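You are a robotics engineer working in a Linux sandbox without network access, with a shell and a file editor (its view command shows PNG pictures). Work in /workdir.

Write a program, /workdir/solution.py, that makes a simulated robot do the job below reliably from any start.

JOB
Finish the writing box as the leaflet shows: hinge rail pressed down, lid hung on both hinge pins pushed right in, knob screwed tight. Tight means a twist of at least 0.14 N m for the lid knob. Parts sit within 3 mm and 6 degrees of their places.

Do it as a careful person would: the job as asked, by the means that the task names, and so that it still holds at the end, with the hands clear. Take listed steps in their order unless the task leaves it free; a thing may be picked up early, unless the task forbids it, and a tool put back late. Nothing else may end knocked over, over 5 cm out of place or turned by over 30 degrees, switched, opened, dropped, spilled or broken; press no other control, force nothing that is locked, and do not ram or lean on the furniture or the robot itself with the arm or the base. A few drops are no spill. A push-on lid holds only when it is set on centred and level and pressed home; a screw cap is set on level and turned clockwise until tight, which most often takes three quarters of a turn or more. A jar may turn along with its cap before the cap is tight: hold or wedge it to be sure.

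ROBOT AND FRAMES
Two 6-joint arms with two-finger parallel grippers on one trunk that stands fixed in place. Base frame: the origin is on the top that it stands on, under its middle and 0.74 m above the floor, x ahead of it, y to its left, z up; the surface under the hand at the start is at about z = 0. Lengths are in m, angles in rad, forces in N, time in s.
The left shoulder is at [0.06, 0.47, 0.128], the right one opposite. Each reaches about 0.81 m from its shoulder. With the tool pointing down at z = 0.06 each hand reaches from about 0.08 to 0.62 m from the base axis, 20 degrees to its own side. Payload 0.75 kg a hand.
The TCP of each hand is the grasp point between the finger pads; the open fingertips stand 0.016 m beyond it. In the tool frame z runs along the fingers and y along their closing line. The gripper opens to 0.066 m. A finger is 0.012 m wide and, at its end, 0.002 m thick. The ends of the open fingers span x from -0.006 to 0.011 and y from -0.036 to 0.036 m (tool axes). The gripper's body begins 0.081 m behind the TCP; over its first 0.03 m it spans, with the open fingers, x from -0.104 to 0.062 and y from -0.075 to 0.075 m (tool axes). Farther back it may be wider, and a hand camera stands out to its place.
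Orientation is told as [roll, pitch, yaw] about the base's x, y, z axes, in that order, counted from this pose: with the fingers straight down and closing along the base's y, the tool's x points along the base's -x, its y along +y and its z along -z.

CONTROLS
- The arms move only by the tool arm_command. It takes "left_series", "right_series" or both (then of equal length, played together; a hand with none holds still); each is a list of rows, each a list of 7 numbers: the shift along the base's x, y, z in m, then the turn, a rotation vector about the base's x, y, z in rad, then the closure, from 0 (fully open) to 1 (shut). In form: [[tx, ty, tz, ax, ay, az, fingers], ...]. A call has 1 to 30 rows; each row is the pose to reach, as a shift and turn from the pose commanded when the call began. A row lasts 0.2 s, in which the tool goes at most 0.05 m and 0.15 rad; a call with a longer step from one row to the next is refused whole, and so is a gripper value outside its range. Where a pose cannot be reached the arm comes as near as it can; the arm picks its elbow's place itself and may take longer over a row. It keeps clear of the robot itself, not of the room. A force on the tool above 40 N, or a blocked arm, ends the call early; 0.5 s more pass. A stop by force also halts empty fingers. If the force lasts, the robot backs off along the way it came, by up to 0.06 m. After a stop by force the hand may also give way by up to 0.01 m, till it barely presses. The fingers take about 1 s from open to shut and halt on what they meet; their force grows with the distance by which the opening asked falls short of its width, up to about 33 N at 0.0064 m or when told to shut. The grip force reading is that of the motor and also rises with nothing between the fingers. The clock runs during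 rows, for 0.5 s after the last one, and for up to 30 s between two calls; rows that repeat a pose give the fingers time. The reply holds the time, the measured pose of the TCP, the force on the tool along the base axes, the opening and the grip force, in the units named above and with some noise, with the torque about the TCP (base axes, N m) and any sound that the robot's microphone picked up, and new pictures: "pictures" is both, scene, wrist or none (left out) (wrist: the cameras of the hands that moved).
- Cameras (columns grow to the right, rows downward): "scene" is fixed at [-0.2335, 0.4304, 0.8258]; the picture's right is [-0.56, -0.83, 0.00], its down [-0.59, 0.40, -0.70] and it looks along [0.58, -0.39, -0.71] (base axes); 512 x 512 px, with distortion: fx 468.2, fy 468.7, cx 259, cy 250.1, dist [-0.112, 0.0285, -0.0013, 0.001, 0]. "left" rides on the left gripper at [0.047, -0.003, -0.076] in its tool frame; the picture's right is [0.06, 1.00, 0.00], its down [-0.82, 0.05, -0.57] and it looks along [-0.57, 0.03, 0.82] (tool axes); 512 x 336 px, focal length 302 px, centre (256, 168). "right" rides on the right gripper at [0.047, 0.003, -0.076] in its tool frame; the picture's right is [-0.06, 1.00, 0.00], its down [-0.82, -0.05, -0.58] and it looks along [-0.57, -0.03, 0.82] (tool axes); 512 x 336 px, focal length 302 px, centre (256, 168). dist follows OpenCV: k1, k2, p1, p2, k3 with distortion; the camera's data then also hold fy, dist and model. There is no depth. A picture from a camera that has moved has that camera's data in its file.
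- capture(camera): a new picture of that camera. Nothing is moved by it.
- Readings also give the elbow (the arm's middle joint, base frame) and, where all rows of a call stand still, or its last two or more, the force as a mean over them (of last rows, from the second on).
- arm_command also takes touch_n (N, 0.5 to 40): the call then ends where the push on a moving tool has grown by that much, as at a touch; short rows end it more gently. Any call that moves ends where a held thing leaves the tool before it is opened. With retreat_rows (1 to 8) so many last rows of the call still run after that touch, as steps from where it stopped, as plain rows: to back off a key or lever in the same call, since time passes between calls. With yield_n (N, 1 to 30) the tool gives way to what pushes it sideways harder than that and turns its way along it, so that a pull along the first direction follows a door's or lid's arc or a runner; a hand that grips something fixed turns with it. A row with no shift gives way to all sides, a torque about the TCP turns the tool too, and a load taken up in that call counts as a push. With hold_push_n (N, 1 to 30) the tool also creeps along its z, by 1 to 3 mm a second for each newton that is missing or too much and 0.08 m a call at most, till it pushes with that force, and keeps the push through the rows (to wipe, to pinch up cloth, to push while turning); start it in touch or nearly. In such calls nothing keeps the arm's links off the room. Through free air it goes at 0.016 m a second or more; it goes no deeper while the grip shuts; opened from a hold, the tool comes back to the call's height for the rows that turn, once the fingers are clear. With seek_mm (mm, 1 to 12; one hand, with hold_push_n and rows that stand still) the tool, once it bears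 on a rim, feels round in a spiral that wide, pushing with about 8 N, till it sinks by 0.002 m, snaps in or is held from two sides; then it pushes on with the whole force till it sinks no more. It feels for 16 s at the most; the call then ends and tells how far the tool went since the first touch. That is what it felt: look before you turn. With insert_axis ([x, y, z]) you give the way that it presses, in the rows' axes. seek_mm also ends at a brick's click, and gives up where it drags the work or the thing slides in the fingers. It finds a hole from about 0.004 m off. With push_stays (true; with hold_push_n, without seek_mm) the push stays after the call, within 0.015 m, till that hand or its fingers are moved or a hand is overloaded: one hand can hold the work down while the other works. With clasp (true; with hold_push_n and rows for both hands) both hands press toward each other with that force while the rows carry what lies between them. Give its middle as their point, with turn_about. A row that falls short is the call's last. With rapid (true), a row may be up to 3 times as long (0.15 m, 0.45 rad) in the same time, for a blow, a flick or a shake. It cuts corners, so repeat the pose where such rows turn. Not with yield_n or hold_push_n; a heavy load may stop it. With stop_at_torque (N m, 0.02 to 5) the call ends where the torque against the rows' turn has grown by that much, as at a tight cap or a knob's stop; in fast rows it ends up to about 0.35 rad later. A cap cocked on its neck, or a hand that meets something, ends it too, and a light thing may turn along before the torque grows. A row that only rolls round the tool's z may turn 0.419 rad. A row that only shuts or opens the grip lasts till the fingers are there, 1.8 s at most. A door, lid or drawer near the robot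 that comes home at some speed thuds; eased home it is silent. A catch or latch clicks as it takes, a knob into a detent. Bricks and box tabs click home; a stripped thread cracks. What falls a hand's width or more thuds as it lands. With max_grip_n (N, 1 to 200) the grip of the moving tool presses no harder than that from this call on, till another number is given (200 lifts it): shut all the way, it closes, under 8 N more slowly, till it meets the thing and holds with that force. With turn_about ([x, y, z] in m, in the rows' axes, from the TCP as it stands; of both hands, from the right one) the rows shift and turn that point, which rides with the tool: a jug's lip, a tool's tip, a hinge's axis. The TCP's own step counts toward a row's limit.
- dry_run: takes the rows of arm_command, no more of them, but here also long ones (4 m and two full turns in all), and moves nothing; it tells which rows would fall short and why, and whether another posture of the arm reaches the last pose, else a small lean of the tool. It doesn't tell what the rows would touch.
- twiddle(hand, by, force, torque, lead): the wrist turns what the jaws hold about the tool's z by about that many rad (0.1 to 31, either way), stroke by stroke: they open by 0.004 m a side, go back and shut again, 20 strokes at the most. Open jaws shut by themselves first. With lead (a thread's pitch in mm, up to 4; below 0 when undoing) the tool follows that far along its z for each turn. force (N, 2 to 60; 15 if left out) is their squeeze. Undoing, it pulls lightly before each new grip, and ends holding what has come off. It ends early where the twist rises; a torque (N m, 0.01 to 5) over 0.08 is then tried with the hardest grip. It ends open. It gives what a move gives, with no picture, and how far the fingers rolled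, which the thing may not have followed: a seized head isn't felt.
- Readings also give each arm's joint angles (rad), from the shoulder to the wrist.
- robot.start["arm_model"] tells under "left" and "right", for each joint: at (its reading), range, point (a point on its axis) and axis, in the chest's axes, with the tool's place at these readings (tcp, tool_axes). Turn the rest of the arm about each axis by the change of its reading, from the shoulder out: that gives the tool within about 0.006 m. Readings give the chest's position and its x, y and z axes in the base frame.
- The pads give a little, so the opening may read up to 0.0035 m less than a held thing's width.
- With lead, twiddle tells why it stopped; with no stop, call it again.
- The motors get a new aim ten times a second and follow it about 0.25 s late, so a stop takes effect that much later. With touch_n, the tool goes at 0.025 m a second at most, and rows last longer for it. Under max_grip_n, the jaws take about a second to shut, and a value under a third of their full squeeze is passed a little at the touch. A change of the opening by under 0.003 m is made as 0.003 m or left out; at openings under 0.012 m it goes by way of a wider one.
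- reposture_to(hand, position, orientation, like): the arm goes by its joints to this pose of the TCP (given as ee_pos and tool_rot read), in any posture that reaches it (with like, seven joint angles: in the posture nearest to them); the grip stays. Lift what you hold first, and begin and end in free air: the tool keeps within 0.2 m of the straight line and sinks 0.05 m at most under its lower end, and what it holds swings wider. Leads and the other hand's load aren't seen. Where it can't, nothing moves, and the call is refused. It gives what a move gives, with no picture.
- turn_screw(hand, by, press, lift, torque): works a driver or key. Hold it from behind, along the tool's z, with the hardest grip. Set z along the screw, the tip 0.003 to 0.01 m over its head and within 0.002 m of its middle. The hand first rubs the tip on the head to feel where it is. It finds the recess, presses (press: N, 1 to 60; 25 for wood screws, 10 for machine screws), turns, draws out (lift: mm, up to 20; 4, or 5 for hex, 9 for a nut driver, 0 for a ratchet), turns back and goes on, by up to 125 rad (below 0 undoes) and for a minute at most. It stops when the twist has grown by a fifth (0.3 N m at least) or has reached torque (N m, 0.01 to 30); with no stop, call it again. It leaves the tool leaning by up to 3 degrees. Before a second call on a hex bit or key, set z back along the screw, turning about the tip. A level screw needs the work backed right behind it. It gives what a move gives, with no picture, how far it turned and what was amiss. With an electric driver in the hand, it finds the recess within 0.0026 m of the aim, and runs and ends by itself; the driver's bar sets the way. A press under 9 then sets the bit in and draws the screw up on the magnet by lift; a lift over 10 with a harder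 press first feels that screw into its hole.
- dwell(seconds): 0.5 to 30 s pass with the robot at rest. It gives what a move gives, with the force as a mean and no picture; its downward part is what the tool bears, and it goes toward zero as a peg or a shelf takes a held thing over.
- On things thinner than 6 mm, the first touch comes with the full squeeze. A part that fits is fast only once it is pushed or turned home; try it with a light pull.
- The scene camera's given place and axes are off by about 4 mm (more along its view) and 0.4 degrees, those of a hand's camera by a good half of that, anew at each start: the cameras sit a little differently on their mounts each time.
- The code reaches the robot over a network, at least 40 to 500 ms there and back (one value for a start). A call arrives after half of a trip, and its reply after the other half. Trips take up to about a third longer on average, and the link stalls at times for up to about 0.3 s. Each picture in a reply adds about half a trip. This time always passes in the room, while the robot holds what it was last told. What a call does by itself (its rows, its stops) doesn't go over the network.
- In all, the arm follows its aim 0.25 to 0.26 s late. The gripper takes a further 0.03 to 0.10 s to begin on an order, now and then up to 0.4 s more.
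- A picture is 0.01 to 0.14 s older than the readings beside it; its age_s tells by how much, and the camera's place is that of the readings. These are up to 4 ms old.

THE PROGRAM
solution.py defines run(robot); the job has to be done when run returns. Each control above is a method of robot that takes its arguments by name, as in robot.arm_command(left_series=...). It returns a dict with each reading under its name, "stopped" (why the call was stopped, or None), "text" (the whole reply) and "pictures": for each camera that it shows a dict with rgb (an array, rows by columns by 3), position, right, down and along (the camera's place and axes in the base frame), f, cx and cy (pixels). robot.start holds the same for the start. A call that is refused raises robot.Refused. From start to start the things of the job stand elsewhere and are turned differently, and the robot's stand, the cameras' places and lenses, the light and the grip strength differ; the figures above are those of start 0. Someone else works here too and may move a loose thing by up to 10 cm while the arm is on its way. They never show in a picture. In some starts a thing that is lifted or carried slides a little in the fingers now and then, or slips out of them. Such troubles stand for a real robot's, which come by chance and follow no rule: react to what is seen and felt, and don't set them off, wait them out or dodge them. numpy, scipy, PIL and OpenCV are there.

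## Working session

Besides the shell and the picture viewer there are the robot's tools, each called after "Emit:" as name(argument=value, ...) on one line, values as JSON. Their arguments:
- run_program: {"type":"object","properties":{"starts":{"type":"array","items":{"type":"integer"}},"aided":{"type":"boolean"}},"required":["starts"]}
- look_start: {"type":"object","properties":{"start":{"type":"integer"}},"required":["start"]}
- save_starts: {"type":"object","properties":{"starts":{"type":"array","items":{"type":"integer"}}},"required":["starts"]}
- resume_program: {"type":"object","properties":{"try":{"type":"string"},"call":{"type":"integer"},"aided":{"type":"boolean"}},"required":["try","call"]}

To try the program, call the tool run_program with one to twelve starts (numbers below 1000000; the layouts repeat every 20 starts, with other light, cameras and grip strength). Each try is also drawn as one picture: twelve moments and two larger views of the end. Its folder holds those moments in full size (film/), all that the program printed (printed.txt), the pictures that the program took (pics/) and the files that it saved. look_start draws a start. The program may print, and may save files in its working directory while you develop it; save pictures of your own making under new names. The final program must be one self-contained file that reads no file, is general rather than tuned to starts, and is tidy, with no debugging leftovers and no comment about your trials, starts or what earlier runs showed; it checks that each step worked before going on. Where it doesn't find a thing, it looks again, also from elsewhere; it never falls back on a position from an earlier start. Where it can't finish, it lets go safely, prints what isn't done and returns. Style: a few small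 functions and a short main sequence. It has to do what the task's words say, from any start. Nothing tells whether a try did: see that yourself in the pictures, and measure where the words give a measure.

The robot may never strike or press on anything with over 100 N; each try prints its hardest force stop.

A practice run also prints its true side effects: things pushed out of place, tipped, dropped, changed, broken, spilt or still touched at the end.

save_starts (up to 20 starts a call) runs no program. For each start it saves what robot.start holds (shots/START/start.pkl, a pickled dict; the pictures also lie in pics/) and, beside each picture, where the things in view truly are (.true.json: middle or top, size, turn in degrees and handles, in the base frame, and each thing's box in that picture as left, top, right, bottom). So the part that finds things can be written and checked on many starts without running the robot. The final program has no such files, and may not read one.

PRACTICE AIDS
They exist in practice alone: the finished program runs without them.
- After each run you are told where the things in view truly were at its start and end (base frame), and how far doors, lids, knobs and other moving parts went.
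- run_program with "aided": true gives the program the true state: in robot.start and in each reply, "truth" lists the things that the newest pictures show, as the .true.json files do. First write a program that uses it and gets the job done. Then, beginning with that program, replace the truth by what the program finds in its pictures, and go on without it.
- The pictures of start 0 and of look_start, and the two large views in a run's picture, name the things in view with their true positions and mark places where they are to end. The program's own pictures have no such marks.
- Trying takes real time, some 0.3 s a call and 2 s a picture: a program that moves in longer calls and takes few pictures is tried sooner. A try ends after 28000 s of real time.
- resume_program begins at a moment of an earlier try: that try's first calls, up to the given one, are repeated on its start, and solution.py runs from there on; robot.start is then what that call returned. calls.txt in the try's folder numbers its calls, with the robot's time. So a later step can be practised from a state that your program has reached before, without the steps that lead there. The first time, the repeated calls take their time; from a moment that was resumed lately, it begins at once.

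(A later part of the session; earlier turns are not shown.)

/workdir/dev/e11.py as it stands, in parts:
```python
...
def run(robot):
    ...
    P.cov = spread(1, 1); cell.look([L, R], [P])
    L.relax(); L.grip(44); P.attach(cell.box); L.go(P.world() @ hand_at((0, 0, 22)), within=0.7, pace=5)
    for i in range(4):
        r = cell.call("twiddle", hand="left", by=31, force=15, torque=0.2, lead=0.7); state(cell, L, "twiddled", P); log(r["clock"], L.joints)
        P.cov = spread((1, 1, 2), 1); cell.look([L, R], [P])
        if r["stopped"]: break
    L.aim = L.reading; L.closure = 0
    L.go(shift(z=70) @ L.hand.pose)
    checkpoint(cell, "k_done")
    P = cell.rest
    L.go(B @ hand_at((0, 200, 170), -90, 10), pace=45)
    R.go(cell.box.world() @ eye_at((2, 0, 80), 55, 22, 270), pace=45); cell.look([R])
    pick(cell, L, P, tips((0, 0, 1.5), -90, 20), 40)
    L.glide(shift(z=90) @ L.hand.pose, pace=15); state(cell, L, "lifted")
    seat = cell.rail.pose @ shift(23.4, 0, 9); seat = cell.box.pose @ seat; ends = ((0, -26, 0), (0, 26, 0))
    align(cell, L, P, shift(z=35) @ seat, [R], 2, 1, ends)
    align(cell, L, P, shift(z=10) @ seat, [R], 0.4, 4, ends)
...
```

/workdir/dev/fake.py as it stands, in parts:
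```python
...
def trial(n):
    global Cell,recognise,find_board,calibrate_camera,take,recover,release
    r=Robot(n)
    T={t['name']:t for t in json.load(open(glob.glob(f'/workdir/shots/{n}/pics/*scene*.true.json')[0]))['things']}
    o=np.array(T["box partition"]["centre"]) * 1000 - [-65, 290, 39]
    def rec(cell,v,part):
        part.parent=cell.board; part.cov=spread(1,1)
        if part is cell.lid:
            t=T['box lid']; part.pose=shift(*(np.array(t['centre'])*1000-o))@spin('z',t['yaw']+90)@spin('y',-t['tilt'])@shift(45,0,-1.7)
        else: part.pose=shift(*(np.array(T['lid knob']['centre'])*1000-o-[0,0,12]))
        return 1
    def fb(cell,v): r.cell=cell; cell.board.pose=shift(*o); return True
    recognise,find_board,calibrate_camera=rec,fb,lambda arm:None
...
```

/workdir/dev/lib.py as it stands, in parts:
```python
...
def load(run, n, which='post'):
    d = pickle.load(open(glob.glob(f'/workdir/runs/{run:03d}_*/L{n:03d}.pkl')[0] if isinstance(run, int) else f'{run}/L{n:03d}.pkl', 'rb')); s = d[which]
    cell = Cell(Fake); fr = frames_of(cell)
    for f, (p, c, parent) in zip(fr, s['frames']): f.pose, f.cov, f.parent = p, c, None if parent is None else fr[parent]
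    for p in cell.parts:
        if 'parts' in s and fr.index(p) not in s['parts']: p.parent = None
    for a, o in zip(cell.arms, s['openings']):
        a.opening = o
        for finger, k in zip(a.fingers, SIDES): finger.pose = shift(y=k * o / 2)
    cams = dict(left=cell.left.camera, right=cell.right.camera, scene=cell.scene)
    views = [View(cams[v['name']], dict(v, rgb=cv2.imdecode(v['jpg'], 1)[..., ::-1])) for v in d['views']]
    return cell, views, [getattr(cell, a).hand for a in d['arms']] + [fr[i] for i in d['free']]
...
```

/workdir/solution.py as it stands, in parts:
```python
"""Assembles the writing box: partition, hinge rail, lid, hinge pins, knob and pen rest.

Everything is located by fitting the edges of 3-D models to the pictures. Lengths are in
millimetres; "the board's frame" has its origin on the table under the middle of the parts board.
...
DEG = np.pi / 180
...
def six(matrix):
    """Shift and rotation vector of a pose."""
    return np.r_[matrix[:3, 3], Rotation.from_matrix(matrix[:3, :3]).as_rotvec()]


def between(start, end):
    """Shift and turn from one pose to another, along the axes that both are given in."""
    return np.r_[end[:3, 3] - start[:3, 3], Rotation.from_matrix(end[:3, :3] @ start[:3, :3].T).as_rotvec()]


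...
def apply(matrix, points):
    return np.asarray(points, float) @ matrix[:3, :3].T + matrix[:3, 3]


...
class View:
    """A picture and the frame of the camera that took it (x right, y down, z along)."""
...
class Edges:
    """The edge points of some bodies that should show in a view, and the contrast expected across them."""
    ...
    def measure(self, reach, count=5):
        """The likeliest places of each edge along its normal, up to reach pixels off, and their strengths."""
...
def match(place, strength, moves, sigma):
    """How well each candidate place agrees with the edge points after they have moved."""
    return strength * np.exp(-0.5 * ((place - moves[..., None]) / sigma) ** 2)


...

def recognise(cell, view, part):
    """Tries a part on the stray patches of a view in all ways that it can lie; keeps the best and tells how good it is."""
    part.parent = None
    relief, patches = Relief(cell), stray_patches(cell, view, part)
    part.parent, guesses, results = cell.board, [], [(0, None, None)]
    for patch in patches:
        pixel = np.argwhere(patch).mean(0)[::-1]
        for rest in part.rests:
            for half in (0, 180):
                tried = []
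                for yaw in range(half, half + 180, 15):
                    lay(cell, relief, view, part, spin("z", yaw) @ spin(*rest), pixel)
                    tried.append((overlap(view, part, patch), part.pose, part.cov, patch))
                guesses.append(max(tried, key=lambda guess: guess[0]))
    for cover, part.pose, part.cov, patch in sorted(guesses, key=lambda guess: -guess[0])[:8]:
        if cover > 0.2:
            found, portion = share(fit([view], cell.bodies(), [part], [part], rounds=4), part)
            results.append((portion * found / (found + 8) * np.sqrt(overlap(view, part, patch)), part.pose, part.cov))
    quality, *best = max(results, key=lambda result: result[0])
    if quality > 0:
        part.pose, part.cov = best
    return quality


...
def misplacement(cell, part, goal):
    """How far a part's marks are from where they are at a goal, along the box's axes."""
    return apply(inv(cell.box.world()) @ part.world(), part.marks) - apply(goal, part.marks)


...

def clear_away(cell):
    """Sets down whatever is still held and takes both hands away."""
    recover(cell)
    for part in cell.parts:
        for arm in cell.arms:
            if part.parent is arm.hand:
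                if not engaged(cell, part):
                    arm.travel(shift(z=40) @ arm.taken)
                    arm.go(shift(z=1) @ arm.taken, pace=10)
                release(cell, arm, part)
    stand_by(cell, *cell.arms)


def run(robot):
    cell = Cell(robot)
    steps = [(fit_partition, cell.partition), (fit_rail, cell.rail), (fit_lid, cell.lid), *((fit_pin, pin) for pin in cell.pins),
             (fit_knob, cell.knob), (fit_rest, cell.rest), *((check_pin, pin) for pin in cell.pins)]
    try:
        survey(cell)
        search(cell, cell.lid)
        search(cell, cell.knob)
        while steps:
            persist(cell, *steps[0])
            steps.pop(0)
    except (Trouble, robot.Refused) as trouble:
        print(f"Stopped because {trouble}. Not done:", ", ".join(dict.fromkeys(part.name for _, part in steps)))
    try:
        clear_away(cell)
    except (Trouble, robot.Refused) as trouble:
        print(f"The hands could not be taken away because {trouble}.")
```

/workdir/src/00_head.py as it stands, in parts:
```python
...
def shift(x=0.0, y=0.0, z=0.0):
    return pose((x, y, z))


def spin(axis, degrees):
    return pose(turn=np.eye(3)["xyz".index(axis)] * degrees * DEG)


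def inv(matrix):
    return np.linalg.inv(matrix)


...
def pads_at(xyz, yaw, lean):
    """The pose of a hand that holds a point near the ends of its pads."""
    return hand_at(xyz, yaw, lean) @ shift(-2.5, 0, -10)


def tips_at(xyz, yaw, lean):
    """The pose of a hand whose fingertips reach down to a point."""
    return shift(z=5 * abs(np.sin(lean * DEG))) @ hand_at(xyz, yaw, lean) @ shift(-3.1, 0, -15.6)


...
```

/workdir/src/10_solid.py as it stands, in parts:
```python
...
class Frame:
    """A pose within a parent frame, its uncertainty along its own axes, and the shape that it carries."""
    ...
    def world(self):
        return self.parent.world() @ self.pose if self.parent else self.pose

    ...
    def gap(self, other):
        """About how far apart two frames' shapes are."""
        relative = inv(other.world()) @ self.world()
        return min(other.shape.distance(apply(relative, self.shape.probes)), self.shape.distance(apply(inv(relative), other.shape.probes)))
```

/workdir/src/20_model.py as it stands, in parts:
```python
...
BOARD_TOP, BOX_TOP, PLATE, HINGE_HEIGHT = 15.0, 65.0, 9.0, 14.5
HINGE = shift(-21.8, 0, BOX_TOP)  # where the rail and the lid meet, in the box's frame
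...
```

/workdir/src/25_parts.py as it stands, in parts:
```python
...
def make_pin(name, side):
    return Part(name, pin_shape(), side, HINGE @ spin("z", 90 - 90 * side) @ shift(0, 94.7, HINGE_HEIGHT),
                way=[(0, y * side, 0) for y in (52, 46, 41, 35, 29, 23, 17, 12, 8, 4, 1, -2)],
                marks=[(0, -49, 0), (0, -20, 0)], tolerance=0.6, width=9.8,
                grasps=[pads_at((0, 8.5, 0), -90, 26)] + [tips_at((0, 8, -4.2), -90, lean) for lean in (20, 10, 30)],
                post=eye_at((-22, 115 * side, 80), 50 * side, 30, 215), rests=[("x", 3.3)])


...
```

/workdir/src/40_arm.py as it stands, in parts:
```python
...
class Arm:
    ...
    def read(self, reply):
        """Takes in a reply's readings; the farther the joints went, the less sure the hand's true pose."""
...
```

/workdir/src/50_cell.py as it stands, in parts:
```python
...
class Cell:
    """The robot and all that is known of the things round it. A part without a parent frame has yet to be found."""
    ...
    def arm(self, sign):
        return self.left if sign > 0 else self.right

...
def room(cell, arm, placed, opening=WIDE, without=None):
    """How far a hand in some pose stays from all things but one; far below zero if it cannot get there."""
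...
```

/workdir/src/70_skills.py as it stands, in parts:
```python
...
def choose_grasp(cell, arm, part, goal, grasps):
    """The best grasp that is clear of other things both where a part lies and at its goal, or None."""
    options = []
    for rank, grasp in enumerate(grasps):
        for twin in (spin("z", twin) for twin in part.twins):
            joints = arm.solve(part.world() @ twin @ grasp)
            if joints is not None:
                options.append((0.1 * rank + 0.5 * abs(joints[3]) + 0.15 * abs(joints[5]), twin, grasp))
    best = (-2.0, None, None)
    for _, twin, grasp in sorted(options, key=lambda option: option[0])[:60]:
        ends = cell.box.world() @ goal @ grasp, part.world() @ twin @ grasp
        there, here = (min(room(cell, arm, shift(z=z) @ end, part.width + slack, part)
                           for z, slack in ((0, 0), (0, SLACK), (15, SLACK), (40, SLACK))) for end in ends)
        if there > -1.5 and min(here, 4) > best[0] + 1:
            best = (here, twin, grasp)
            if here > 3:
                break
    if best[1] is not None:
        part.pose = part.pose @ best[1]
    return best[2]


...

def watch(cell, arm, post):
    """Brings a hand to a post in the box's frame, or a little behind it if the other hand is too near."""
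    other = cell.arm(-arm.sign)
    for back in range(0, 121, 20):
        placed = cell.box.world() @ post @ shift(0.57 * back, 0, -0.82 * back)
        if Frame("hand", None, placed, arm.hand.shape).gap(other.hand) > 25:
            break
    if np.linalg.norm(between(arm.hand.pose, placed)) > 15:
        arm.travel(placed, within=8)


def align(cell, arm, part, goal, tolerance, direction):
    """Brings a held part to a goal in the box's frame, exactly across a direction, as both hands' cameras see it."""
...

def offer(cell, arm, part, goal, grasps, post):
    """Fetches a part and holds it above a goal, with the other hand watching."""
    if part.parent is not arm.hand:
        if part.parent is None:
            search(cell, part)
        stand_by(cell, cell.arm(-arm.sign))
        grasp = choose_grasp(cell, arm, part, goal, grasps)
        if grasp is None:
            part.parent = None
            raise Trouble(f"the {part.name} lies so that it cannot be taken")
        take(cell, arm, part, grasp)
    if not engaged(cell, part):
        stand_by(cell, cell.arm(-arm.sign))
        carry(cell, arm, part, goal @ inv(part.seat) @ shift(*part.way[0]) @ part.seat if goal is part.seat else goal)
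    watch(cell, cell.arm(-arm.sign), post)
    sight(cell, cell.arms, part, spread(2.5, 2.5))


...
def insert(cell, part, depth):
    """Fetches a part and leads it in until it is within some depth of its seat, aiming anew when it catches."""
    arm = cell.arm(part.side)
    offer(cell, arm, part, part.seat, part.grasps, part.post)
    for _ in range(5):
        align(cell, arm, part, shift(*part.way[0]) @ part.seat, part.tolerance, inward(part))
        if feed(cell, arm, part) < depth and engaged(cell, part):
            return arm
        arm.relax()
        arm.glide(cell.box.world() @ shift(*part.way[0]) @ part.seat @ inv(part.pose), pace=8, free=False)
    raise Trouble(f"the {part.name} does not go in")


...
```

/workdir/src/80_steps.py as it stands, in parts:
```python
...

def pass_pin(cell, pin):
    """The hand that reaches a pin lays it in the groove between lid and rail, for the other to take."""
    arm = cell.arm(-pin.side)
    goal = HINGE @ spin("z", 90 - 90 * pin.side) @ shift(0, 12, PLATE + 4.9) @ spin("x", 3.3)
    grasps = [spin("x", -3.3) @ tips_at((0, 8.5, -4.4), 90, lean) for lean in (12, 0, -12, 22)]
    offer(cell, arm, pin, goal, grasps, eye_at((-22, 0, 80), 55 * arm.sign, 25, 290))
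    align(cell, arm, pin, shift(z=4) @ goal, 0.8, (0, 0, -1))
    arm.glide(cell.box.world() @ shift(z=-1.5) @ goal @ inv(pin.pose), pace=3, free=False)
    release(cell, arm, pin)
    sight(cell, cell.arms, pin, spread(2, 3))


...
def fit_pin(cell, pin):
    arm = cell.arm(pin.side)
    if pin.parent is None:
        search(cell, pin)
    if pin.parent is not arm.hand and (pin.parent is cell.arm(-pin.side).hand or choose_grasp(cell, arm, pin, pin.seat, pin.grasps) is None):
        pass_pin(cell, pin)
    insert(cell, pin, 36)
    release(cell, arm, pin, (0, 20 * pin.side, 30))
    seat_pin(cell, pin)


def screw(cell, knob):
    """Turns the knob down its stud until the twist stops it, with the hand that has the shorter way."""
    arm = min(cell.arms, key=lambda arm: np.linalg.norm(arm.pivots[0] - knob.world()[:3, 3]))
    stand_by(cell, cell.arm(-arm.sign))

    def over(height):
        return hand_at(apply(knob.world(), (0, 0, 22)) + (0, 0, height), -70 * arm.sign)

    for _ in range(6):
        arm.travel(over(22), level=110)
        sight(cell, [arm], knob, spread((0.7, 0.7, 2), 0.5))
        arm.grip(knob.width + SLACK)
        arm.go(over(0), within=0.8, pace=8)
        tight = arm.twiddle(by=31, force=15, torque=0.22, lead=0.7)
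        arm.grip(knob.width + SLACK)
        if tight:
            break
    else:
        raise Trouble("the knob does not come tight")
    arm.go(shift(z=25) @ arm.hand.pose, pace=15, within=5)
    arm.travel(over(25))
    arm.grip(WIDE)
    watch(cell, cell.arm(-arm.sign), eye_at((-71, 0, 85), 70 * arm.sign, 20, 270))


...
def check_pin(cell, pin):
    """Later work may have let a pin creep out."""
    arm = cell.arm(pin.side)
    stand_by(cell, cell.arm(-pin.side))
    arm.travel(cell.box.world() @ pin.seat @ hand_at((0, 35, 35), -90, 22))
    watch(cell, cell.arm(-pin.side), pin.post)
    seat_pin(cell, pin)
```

```bash
cd /workdir && python3 - <<'E'
p='src/70_skills.py'; s=open(p).read()
s=s.replace("0.1 * rank + 0.5 * abs(joints[3]) + 0.15 * abs(joints[5])","0.25 * rank + 0.3 * abs(joints[3]) + 0.15 * abs(joints[5])")
s=s.replace('''def watch(cell, arm, post):
    """Brings a hand to a post in the box's frame, or a little behind it if the other hand is too near."""
    other = cell.arm(-arm.sign)
    for back in range(0, 121, 20):
        placed = cell.box.world() @ post @ shift(0.57 * back, 0, -0.82 * back)
        if Frame("hand", None, placed, arm.hand.shape).gap(other.hand) > 25:
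            break''','''def watch(cell, arm, post, work):
    """Brings a hand to a post in the box's frame, or as far behind it as the other hand needs for its work there."""
    others = cell.arm(-arm.sign).hand, Frame("hand", cell.box, work, arm.hand.shape)
    for back in range(0, 121, 15):
        placed = cell.box.world() @ post @ shift(0.57 * back, 0, -0.82 * back)
        if min(Frame("hand", None, placed, arm.hand.shape).gap(other) for other in others) > 20:
            break''')
s=s.replace("watch(cell, cell.arm(-arm.sign), post)","watch(cell, cell.arm(-arm.sign), post, goal @ inv(part.pose))")
s=s.replace('''def offer(cell, arm, part, goal, grasps, post):
    """Fetches a part and holds it above a goal, with the other hand watching."""''','''def offer(cell, arm, part, goal, entry, grasps, post):
    """Fetches a part and holds it above the entry to a goal, with the other hand watching."""''')
s=s.replace("goal @ inv(part.seat) @ shift(*part.way[0]) @ part.seat if goal is part.seat else goal","entry")
s=s.replace('''    arm = cell.arm(part.side)
    offer(cell, arm, part, part.seat, part.grasps, part.post)''','''    arm, entry = cell.arm(part.side), shift(*part.way[0]) @ part.seat
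    offer(cell, arm, part, part.seat, entry, part.grasps, part.post)''')
s=s.replace("align(cell, arm, part, shift(*part.way[0]) @ part.seat,","align(cell, arm, part, entry,").replace("cell.box.world() @ shift(*part.way[0]) @ part.seat @ inv","cell.box.world() @ entry @ inv")
open(p,'w').write(s)
p='src/80_steps.py'; s=open(p).read()
s=s.replace("offer(cell, arm, pin, goal, grasps,","offer(cell, arm, pin, goal, goal, grasps,")
s=s.replace("70 * arm.sign, 20, 270))","70 * arm.sign, 20, 270), inv(cell.box.world()) @ over(0))")
s=s.replace("watch(cell, cell.arm(-pin.side), pin.post)","watch(cell, cell.arm(-pin.side), pin.post, pin.seat @ pin.grasps[0])")
open(p,'w').write(s)
p='src/25_parts.py'; s=open(p).read()
s=s.replace("50 * side, 30, 215","45 * side, 32, 200")
open(p,'w').write(s)
E
cat > /tmp/k.py <<'E'
import sys; sys.path.insert(0,'dev')
from lib import *
c=Cell(Fake); L=c.left; c.board.pose=shift(320,10)
for p in c.parts[:3]: p.parent,p.pose=c.box,p.seat
P=c.pins[0]
for g in P.grasps+[pads_at((0,y,0),-90,l) for y in (8.5,9.5) for l in (20,30,35)]:
    print([round(room(c,L,T@g,P.width+s,P),1) for T in (P.world(),c.box.world()@P.seat) for s in (0,17)])
P=c.pins[1];  goal = HINGE @ spin("z", 180) @ shift(0, 12, PLATE + 4.9) @ spin("x", 3.3)
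for g in [spin("x", -3.3) @ tips_at((0, 8.5, -4.4), 90, lean) for lean in (12, 0, -12, 22)]:
    print([round(room(c,L,T@g,P.width+s,P),1) for T in (P.world(),c.box.world()@goal) for s in (0,17)])
for g in P.grasps:
    print([round(room(c,c.right,c.box.world()@T@g,P.width+s,P),1) for T in (P.seat,goal) for s in (0,17)])
E
python3 /tmp/k.py; python3 dev/fake.py -v 6 9 5
```

```text
[np.float64(3.6), np.float64(3.9), np.float64(1.9), np.float64(1.9)]
[np.float64(4.8), np.float64(4.8), np.float64(3.3), np.float64(3.7)]
[np.float64(3.8), np.float64(4.3), np.float64(2.2), np.float64(2.8)]
[np.float64(5.2), np.float64(5.2), np.float64(3.4), np.float64(5.2)]
[np.float64(3.9), np.float64(4.0), np.float64(2.2), np.float64(2.2)]
[np.float64(3.3), np.float64(3.8), np.float64(1.9), np.float64(2.0)]
[np.float64(3.0), np.float64(4.0), np.float64(1.7), np.float64(2.3)]
[np.float64(4.9), np.float64(4.9), np.float64(3.2), np.float64(3.2)]
[np.float64(4.2), np.float64(4.0), np.float64(2.7), np.float64(2.7)]
[np.float64(3.8), np.float64(4.0), np.float64(2.6), np.float64(2.6)]
[np.float64(2.1), np.float64(4.4), np.float64(0.8), np.float64(0.8)]
[np.float64(3.6), np.float64(4.4), np.float64(0.8), np.float64(0.8)]
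[np.float64(4.7), np.float64(4.7), -99, -99]
[np.float64(1.3), np.float64(4.5), np.float64(0.8), np.float64(0.8)]
[np.float64(1.9), np.float64(1.9), np.float64(-1.7), np.float64(-1.7)]
[np.float64(3.3), np.float64(3.7), np.float64(1.7), np.float64(1.7)]
[np.float64(2.2), np.float64(2.8), np.float64(1.7), np.float64(1.7)]
[np.float64(3.4), np.float64(5.2), np.float64(1.7), np.float64(1.7)]
start 6 [370. -40.   0.]
    partition left [0] joints [0.79 0.03 2.17 0.   0.95 0.78] room 3.9 seat 8.4
    hinge rail right [0] joints [ 0.24  0.34  1.81  0.53  0.95 -1.64] room 12.9 seat 0.7
    lid right [0] joints [ 0.54 -0.08  2.27  0.14  0.77 -0.6 ] room 22.1 seat 9.6
    left pin left [0] joints [ 0.52  0.31  1.88  0.56  0.8  -1.41] room 3.6 seat 1.9
    right pin left [] joints [ 0.61  0.57  1.39  0.31  1.01 -1.1 ] room 1.3 seat -99.0
    right pin right [1] joints [ 0.88  0.4   1.51  0.22  1.02 -0.78] room 0.2 seat 3.3
    knob left [0] joints [ 0.84  0.31  1.83  0.03  0.83 -0.14] room 5.5 seat 5.5
    pen rest left [0] joints [ 0.33  0.38  1.74  0.41  0.95 -1.47] room 9.1 seat 1.8
   calls 207 looks 62 t 9
      ('left-board', 'carry<fit_partition') 3.9
      ('hands', 'watch<fit_lid') 24.9
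      ('right-lid', 'release<fit_lid') -1.36
      ('left-board', 'carry<fit_pin') 1.28
      ('hands', 'release<fit_pin') 11.14
      ('left-hinge rail', 'release<fit_pin') -0.74
      ('left-lid', 'release<fit_pin') -0.74
      ('hands', 'drive_pin<fit_pin') 13.25
      ('left-left pin', 'drive_pin<fit_pin') -3.44
      ('hands', 'stand_by<fit_pin') 20.83
      ('hands', 'watch<fit_pin') 21.28
      ('right-hinge rail', 'carry<fit_pin') 0.21
      ('right-lid', 'carry<fit_pin') 0.21
      ('right-hinge rail', 'release<fit_pin') 3.25
      ('right-lid', 'release<fit_pin') 3.25
      ('right-right pin', 'drive_pin<fit_pin') -3.44
      ('hands', 'stand_by<fit_knob') 20.83
      ('hands', 'watch<fit_knob') 18.24
      ('hands', 'stand_by<fit_rest') 27.5
      ('left-hinge rail', 'release<fit_rest') -4.23
      ('left-lid', 'release<fit_rest') 1.04
start 9 [370.  60.   0.]
    partition left [0] joints [ 0.5  -0.16  2.38  0.    0.92  0.5 ] room 3.9 seat 8.4
    hinge rail right [0] joints [ 0.46  0.43  1.66  0.5   0.91 -1.39] room 12.9 seat 0.7
    lid right [0] joints [ 0.8   0.1   2.04  0.07  0.79 -0.3 ] room 22.1 seat 9.6
    left pin left [0] joints [ 0.27  0.2   2.04  0.59  0.86 -1.68] room 3.6 seat 1.9
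    right pin left [] joints [ 0.58  0.52  1.44 -0.05  1.21 -0.97] room 3.6 seat -99.0
    right pin right [1] joints [ 1.    0.69  1.    0.17  1.2  -0.61] room 0.2 seat 3.3
    knob left [0] joints [ 0.79  0.1   2.14 -0.03  0.73  0.11] room 5.5 seat 5.5
    pen rest left [0] joints [ 0.09  0.32  1.83  0.42  1.   -1.71] room 9.1 seat 1.8
   calls 207 looks 62 t 9
      ('left-board', 'carry<fit_partition') 3.9
      ('right-lid', 'release<fit_lid') -1.36
      ('left-board', 'carry<fit_pin') 3.58
      ('hands', 'release<fit_pin') 11.14
      ('left-hinge rail', 'release<fit_pin') -0.7
      ('left-lid', 'release<fit_pin') -0.7
      ('hands', 'drive_pin<fit_pin') 13.25
      ('left-left pin', 'drive_pin<fit_pin') -3.44
      ('hands', 'stand_by<fit_pin') 20.83
      ('right-hinge rail', 'carry<fit_pin') 0.21
      ('right-lid', 'carry<fit_pin') 0.21
      ('right-hinge rail', 'release<fit_pin') 3.25
      ('right-lid', 'release<fit_pin') 3.25
      ('right-right pin', 'drive_pin<fit_pin') -3.44
      ('hands', 'stand_by<fit_knob') 20.83
      ('hands', 'watch<fit_knob') 17.5
      ('hands', 'stand_by<fit_rest') 24.04
      ('left-hinge rail', 'release<fit_rest') -4.23
      ('left-lid', 'release<fit_rest') 1.04
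start 5 [270.  10.   0.]
    partition left [0] joints [ 0.96 -0.3   2.52  0.    0.93  0.95] room 3.9 seat 8.4
    hinge rail right [0] joints [ 0.46  0.13  2.13  0.58  0.76 -1.51] room 12.9 seat 0.7
    lid right [0] joints [ 0.95 -0.21  2.41  0.03  0.73 -0.12] room 22.1 seat 9.6
    left pin left [0] joints [ 0.54  0.01  2.32  0.64  0.68 -1.51] room 3.6 seat 1.9
    right pin left [] joints [ 0.8   0.39  1.67 -0.04  1.13 -0.75] room 3.6 seat -99.0
    right pin right [1] joints [ 1.13  0.36  1.57  0.15  0.95 -0.51] room 0.2 seat 3.3
    knob left [0] joints [ 1.16  0.12  2.12  0.08  0.74 -0.38] room 3.5 seat 5.5
    pen rest left [0] joints [ 0.28  0.08  2.19  0.46  0.83 -1.6 ] room 9.1 seat 1.8
   calls 207 looks 62 t 9
      ('left-board', 'carry<fit_partition') 3.9
      ('right-lid', 'release<fit_lid') -1.36
      ('left-board', 'carry<fit_pin') 3.58
      ('hands', 'release<fit_pin') 11.14
      ('left-hinge rail', 'release<fit_pin') -0.7
      ('left-lid', 'release<fit_pin') -0.7
      ('hands', 'drive_pin<fit_pin') 13.25
      ('left-left pin', 'drive_pin<fit_pin') -3.44
      ('hands', 'stand_by<fit_pin') 20.83
      ('right-hinge rail', 'carry<fit_pin') 0.21
      ('right-lid', 'carry<fit_pin') 0.21
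      ('right-hinge rail', 'release<fit_pin') 3.25
      ('right-lid', 'release<fit_pin') 3.25
      ('right-right pin', 'drive_pin<fit_pin') -3.44
      ('hands', 'stand_by<fit_knob') 20.83
      ('hands', 'watch<fit_knob') 17.53
      ('hands', 'stand_by<fit_rest') 24.42
      ('left-hinge rail', 'release<fit_rest') -4.23
      ('left-lid', 'release<fit_rest') 1.04
```

```bash
cd /workdir && sed -i 's/tips_at((0, 8.5, -4.4), 90, lean)/tips_at((0, 9, -4.4), 90, lean)/' src/80_steps.py && cat > dev/debug.py <<'E'


# ================================================================ development only
import pickle, time, os, sys, traceback
np.set_printoptions(precision=2, suppress=True, linewidth=200)
LOG = open("log.txt", "w", buffering=1)
NLOOK, START, ORIGIN = [0], [None], [None]
def log(*a): print(*a, file=LOG)
def deg(e): return np.r_[e[:3], e[3:] / DEG]
def overlay(view, bodies, sc=2, wanted=None):
    im = cv2.resize((255 * (np.clip(view.rgb[..., ::-1], 0, 255) / 255) ** 0.8).astype(np.uint8), None, fx=sc, fy=sc, interpolation=cv2.INTER_CUBIC)
    e = Edges(view, bodies, wanted or bodies, gap=4.0)
    if len(e.pixels):
        e.measure(3)
        ok = np.minimum(2 * match(e.place, e.strength, np.zeros(len(e.place)), 1.0).max(1), 1) > 0.5
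        for p, g in zip(e.pixels, ok):
            cv2.circle(im, tuple(int(v) for v in np.round(((p + .5) * sc - .5) * 16)), 14, (0, 255, 0) if g else (255, 0, 255), -1, cv2.LINE_AA, 4)
    return im
NAMES = {"partition": "box partition", "hinge rail": "hinge rail", "lid": "box lid", "left pin": "hinge pin", "right pin": "hinge pin", "knob": "lid knob", "pen rest": "pen rest"}
def truth_of(cell, p):
    T = [t for t in getattr(cell, "truth", None) or [] if t["name"] == NAMES.get(p.name)]
    if not T or ORIGIN[0] is None: return ""
    mid = apply(inv(cell.board.pose) @ p.world(), p.shape.middle)
    t = min(T, key=lambda t: np.linalg.norm(np.array(t["centre"]) * 1000 - ORIGIN[0] - mid))
    return f"est-true {(mid - (np.array(t['centre']) * 1000 - ORIGIN[0])).round(1)} yaw {t['yaw']} tilt {t['tilt']}"
_look = Cell.look
def look(self, arms, parts=(), *a, **k):
    before = [arm.hand.pose for arm in arms]; pb = [p.pose for p in parts]
    t0 = time.time(); prior = snapshot(self)
    tally = _look(self, arms, parts, *a, **k)
    n = NLOOK[0] = NLOOK[0] + 1
    log(f"  look {n} call {self.calls} t {time.time() - t0:.1f} box", deg(six(self.box.pose))[[0, 1, 5]])
    for arm, b, v in zip(arms, before, self.views):
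        log("     ", arm.side, "moved", deg(between(b, arm.hand.pose)), " ".join(f"{body.name}:{c[0]:.0f}/{c[1]:.0f}" for (view, body), c in tally.items() if view is v))
    for p, b in zip(parts, pb):
        log("     ", p.name, "moved", deg(six(inv(b) @ p.pose)), "at", deg(six(inv(self.box.world()) @ p.world())), truth_of(self, p))
    pickle.dump(dict(prior=prior, post=snapshot(self), arms=[a.side for a in arms], free=[1] + [frames_of(self).index(p) for p in parts], views=[v.saved for v in self.views]), open(f"L{n:03d}.pkl", "wb"))
    return tally
Cell.look = look
_call = Cell.call
def call(self, control, **arguments):
    self.calls = getattr(self, "calls", 0) + 1
    reply = _call(self, control, **arguments)
    for l in reply["text"].split("\n"):
        if not l.startswith(("left_", "right_", "clock", "chest", "left joints", "right joints")) and l.strip() and "picture" not in l: log("   TEXT call", self.calls, l[:300])
    return reply
Cell.call = call
_init = View.__init__
def init(self, frame, picture):
    _init(self, frame, picture)
    self.saved = dict({k: v for k, v in picture.items() if k != "rgb"}, name=frame.name, jpg=cv2.imencode(".jpg", picture["rgb"][..., ::-1], [1, 98, cv2.IMWRITE_JPEG_SAMPLING_FACTOR, cv2.IMWRITE_JPEG_SAMPLING_FACTOR_444])[1])
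View.__init__ = init
def snapshot(cell):
    fr = frames_of(cell)
    return dict(frames=[(f.pose, f.cov, fr.index(f.parent) if f.parent else None) for f in fr], openings=[a.opening for a in cell.arms])
def view(self, camera):
    self.calls = getattr(self, "calls", 0) + 1
    reply = self.robot.capture(camera=camera.name); self.truth = reply.get("truth")
    return View(camera, reply["pictures"][camera.name])
Cell.view = view
def checkpoint(cell, name):
    pickle.dump(pack(cell), open(f"cp_{name}.pkl", "wb")); log("checkpoint", name, "call", cell.calls)
def frames_of(cell): return [cell.board, cell.box, cell.scene] + cell.parts + [f for a in cell.arms for f in (a.hand, a.camera)]
def pack(cell):
    return dict(snapshot(cell), calls=cell.calls, origin=ORIGIN[0],
                arms=[{k: v for k, v in vars(a).items() if isinstance(v, (np.ndarray, float, int))} for a in cell.arms], start=START[0], n=NLOOK[0])
def restore(robot, path):
    d = pickle.load(open(path, "rb")); now = robot.start
    class Proxy:
        start = d["start"]
        def __getattr__(s, k): return getattr(robot, k)
    START[0] = d["start"]; NLOOK[0] = d["n"]; ORIGIN[0] = d["origin"]
    cell = Cell(Proxy()); fr = frames_of(cell)
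    for a, v in zip(cell.arms, d["arms"]): vars(a).update(v); a.read(now)
    for f, (p, c, parent) in zip(fr, d["frames"]): f.pose, f.cov, f.parent = p, c, None if parent is None else fr[parent]
    cell.calls = d["calls"]
    return cell
def wrap(name, after=None):
    f = globals()[name]
    def g(*a, **k):
        log(name, *[x.name if isinstance(x, Frame) else x.side if isinstance(x, Arm) else x for x in a if isinstance(x, (Frame, Arm, int, float))])
        r = f(*a, **k)
        if after: log(" ", name, "->", *after(r, *a))
        return r
    globals()[name] = g
for _n in ("search", "carry", "watch", "release", "confirm", "drive_pin", "screw", "pass_pin", "clear_away"): wrap(_n)
wrap("take", lambda r, cell, arm, part, grasp: ("opening", arm.opening, "F", arm.force, "off", deg(six(inv(part.pose) @ inv(grasp)))))
wrap("align", lambda r, cell, arm, part, goal, *a: (misplacement(cell, part, goal).ravel(),))
wrap("feed", lambda r, cell, arm, part: (round(r, 1), misplacement(cell, part, part.seat).ravel(), "F", arm.force))
wrap("press", lambda r, arm, f: (r, arm.force))
wrap("choose_grasp", lambda r, cell, arm, part, goal, grasps: ([i for i, g in enumerate(grasps) if g is r],))
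_recognise = recognise
def recognise(cell, view, part):
    prior = snapshot(cell); q = _recognise(cell, view, part); n = NLOOK[0] = NLOOK[0] + 1
    log("  recognise", n, part.name, view.frame.name, "q %.2f" % q, *((deg(six(part.pose)), truth_of(cell, part)) if q else ()))
    pickle.dump(dict(prior=prior, post=snapshot(cell), arms=[], free=[frames_of(cell).index(part)], views=[view.saved]), open(f"L{n:03d}.pkl", "wb"))
    return q
_recover = recover
def recover(cell):
    if sys.exc_info()[1]: log("TROUBLE call", cell.calls, sys.exc_info()[1]); print("trouble:", sys.exc_info()[1])
    _recover(cell)
recover.__name__ = "recover"
_persist = persist
def persist(cell, step, part, *a):
    checkpoint(cell, step.__name__ + "_" + part.name.replace(" ", "_")); log("=========", step.__name__, part.name, "clock", cell.reply["clock"] if hasattr(cell, "reply") else 0)
    _persist(cell, step, part, *a)
_survey = survey
def survey(cell):
    START[0] = cell.robot.start
    T = {t["name"]: t for t in cell.robot.start.get("truth") or []}
    if "box partition" in T: ORIGIN[0] = np.array(T["box partition"]["centre"]) * 1000 - [-65, 290, 39]
    _survey(cell); log("board", deg(six(cell.board.pose)), ORIGIN[0])
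def resume(robot, path, names):
    cell = restore(robot, path); P = {p.name: p for p in cell.parts}
    try:
        for step, name in names: persist(cell, globals()[step], P[name])
    except Trouble as t: print("gave up:", t)
    clear_away(cell)
E
cat > dev/mk.sh <<'E'
#!/bin/bash
# usage: mk.sh            final program
#        mk.sh d [file]   with logging, and an experiment
cd /workdir
if [ -z "$1" ]; then cat src/*.py > solution.py; else cat src/*.py dev/debug.py $2 > solution.py; fi
python3 -m py_compile solution.py && wc -l solution.py
E
dev/mk.sh d
```

```text
1490 solution.py
```

Emit:
run_program(starts=[6,7], aided=true)

```text
start 6: the program ran to its end; ended at 1304 s after 729 calls; force stops 0; side effects: none; picture: runs/026_start6/film.png
truly, at the start (base frame, m): box partition middle [0.305, 0.25, 0.039], turned -90.0 degrees; box lid middle [0.324, -0.29, 0.037], turned -90.0 degrees; pen rest middle [0.46, 0.262, 0.031], turned -90.0 degrees; hinge pin middle [0.4, 0.159, 0.033], turned 0.0 degrees; hinge pin middle [0.46, 0.149, 0.033], turned 180.0 degrees; hinge rail middle [0.452, -0.29, 0.037], turned -90.0 degrees; lid knob middle [0.347, 0.144, 0.027], turned 45.0 degrees; plywood writing box middle [0.325, -0.04, 0.044], turned -90.0 degrees; hinged box board middle [0.37, -0.04, 0.018], turned -90.0 degrees; writing box leaflet middle [0.654, -0.056, 0.133], turned -88.0 degrees
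truly, at the end (base frame, m): box lid middle [0.304, -0.041, 0.067], turned -90.0 degrees; pen rest middle [0.372, -0.041, 0.082], turned -90.0 degrees; hinge pin middle [0.348, -0.118, 0.079], turned 179.0 degrees; hinge rail middle [0.364, -0.041, 0.075], turned -90.0 degrees; lid knob middle [0.299, -0.041, 0.086], turned -24.0 degrees; plywood writing box middle [0.325, -0.04, 0.044], turned -90.0 degrees; hinged box board middle [0.37, -0.04, 0.018], turned -90.0 degrees
trouble: the pen rest does not go in

start 7: the program ran to its end; ended at 136 s after 76 calls; force stops 0; side effects: none; picture: runs/026_start7/film.png
truly, at the start (base frame, m): box partition middle [0.305, 0.3, 0.039], turned -90.0 degrees; box lid middle [0.312, -0.315, 0.029], turned -171.0 degrees; pen rest middle [0.46, 0.312, 0.031], turned -90.0 degrees; hinge pin middle [0.4, 0.209, 0.033], turned 0.0 degrees; hinge pin middle [0.46, 0.199, 0.033], turned 180.0 degrees; hinge rail middle [0.452, -0.24, 0.037], turned -90.0 degrees; lid knob middle [0.289, 0.235, 0.027], turned -144.0 degrees; plywood writing box middle [0.325, 0.01, 0.044], turned -90.0 degrees; hinged box board middle [0.37, 0.01, 0.018], turned -90.0 degrees
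truly, at the end (base frame, m): box partition middle [0.304, 0.147, 0.018], turned -144.0 degrees; box lid middle [0.312, -0.315, 0.029], turned -171.0 degrees; hinge pin middle [0.4, 0.209, 0.033], turned 0.0 degrees; hinge pin middle [0.46, 0.199, 0.033], turned 180.0 degrees; hinge rail middle [0.452, -0.24, 0.037], turned -90.0 degrees; lid knob middle [0.289, 0.235, 0.027], turned -144.0 degrees; plywood writing box middle [0.325, 0.009, 0.044], turned -90.0 degrees; hinged box board middle [0.37, 0.01, 0.018], turned -90.0 degrees; writing box leaflet middle [0.666, -0.036, 0.133], turned -91.0 degrees
trouble: the left arm stopped: stopped in row 13 (left hand): the held thing left the tool; the commanded pose is now the measured one
trouble: the partition lies so that it cannot be taken
trouble: the partition lies so that it cannot be taken
trouble: the partition lies so that it cannot be taken
trouble: the partition lies so that it cannot be taken
Stopped because the partition lies so that it cannot be taken. Not done: partition, hinge rail, lid, left pin, right pin, knob, pen rest
```

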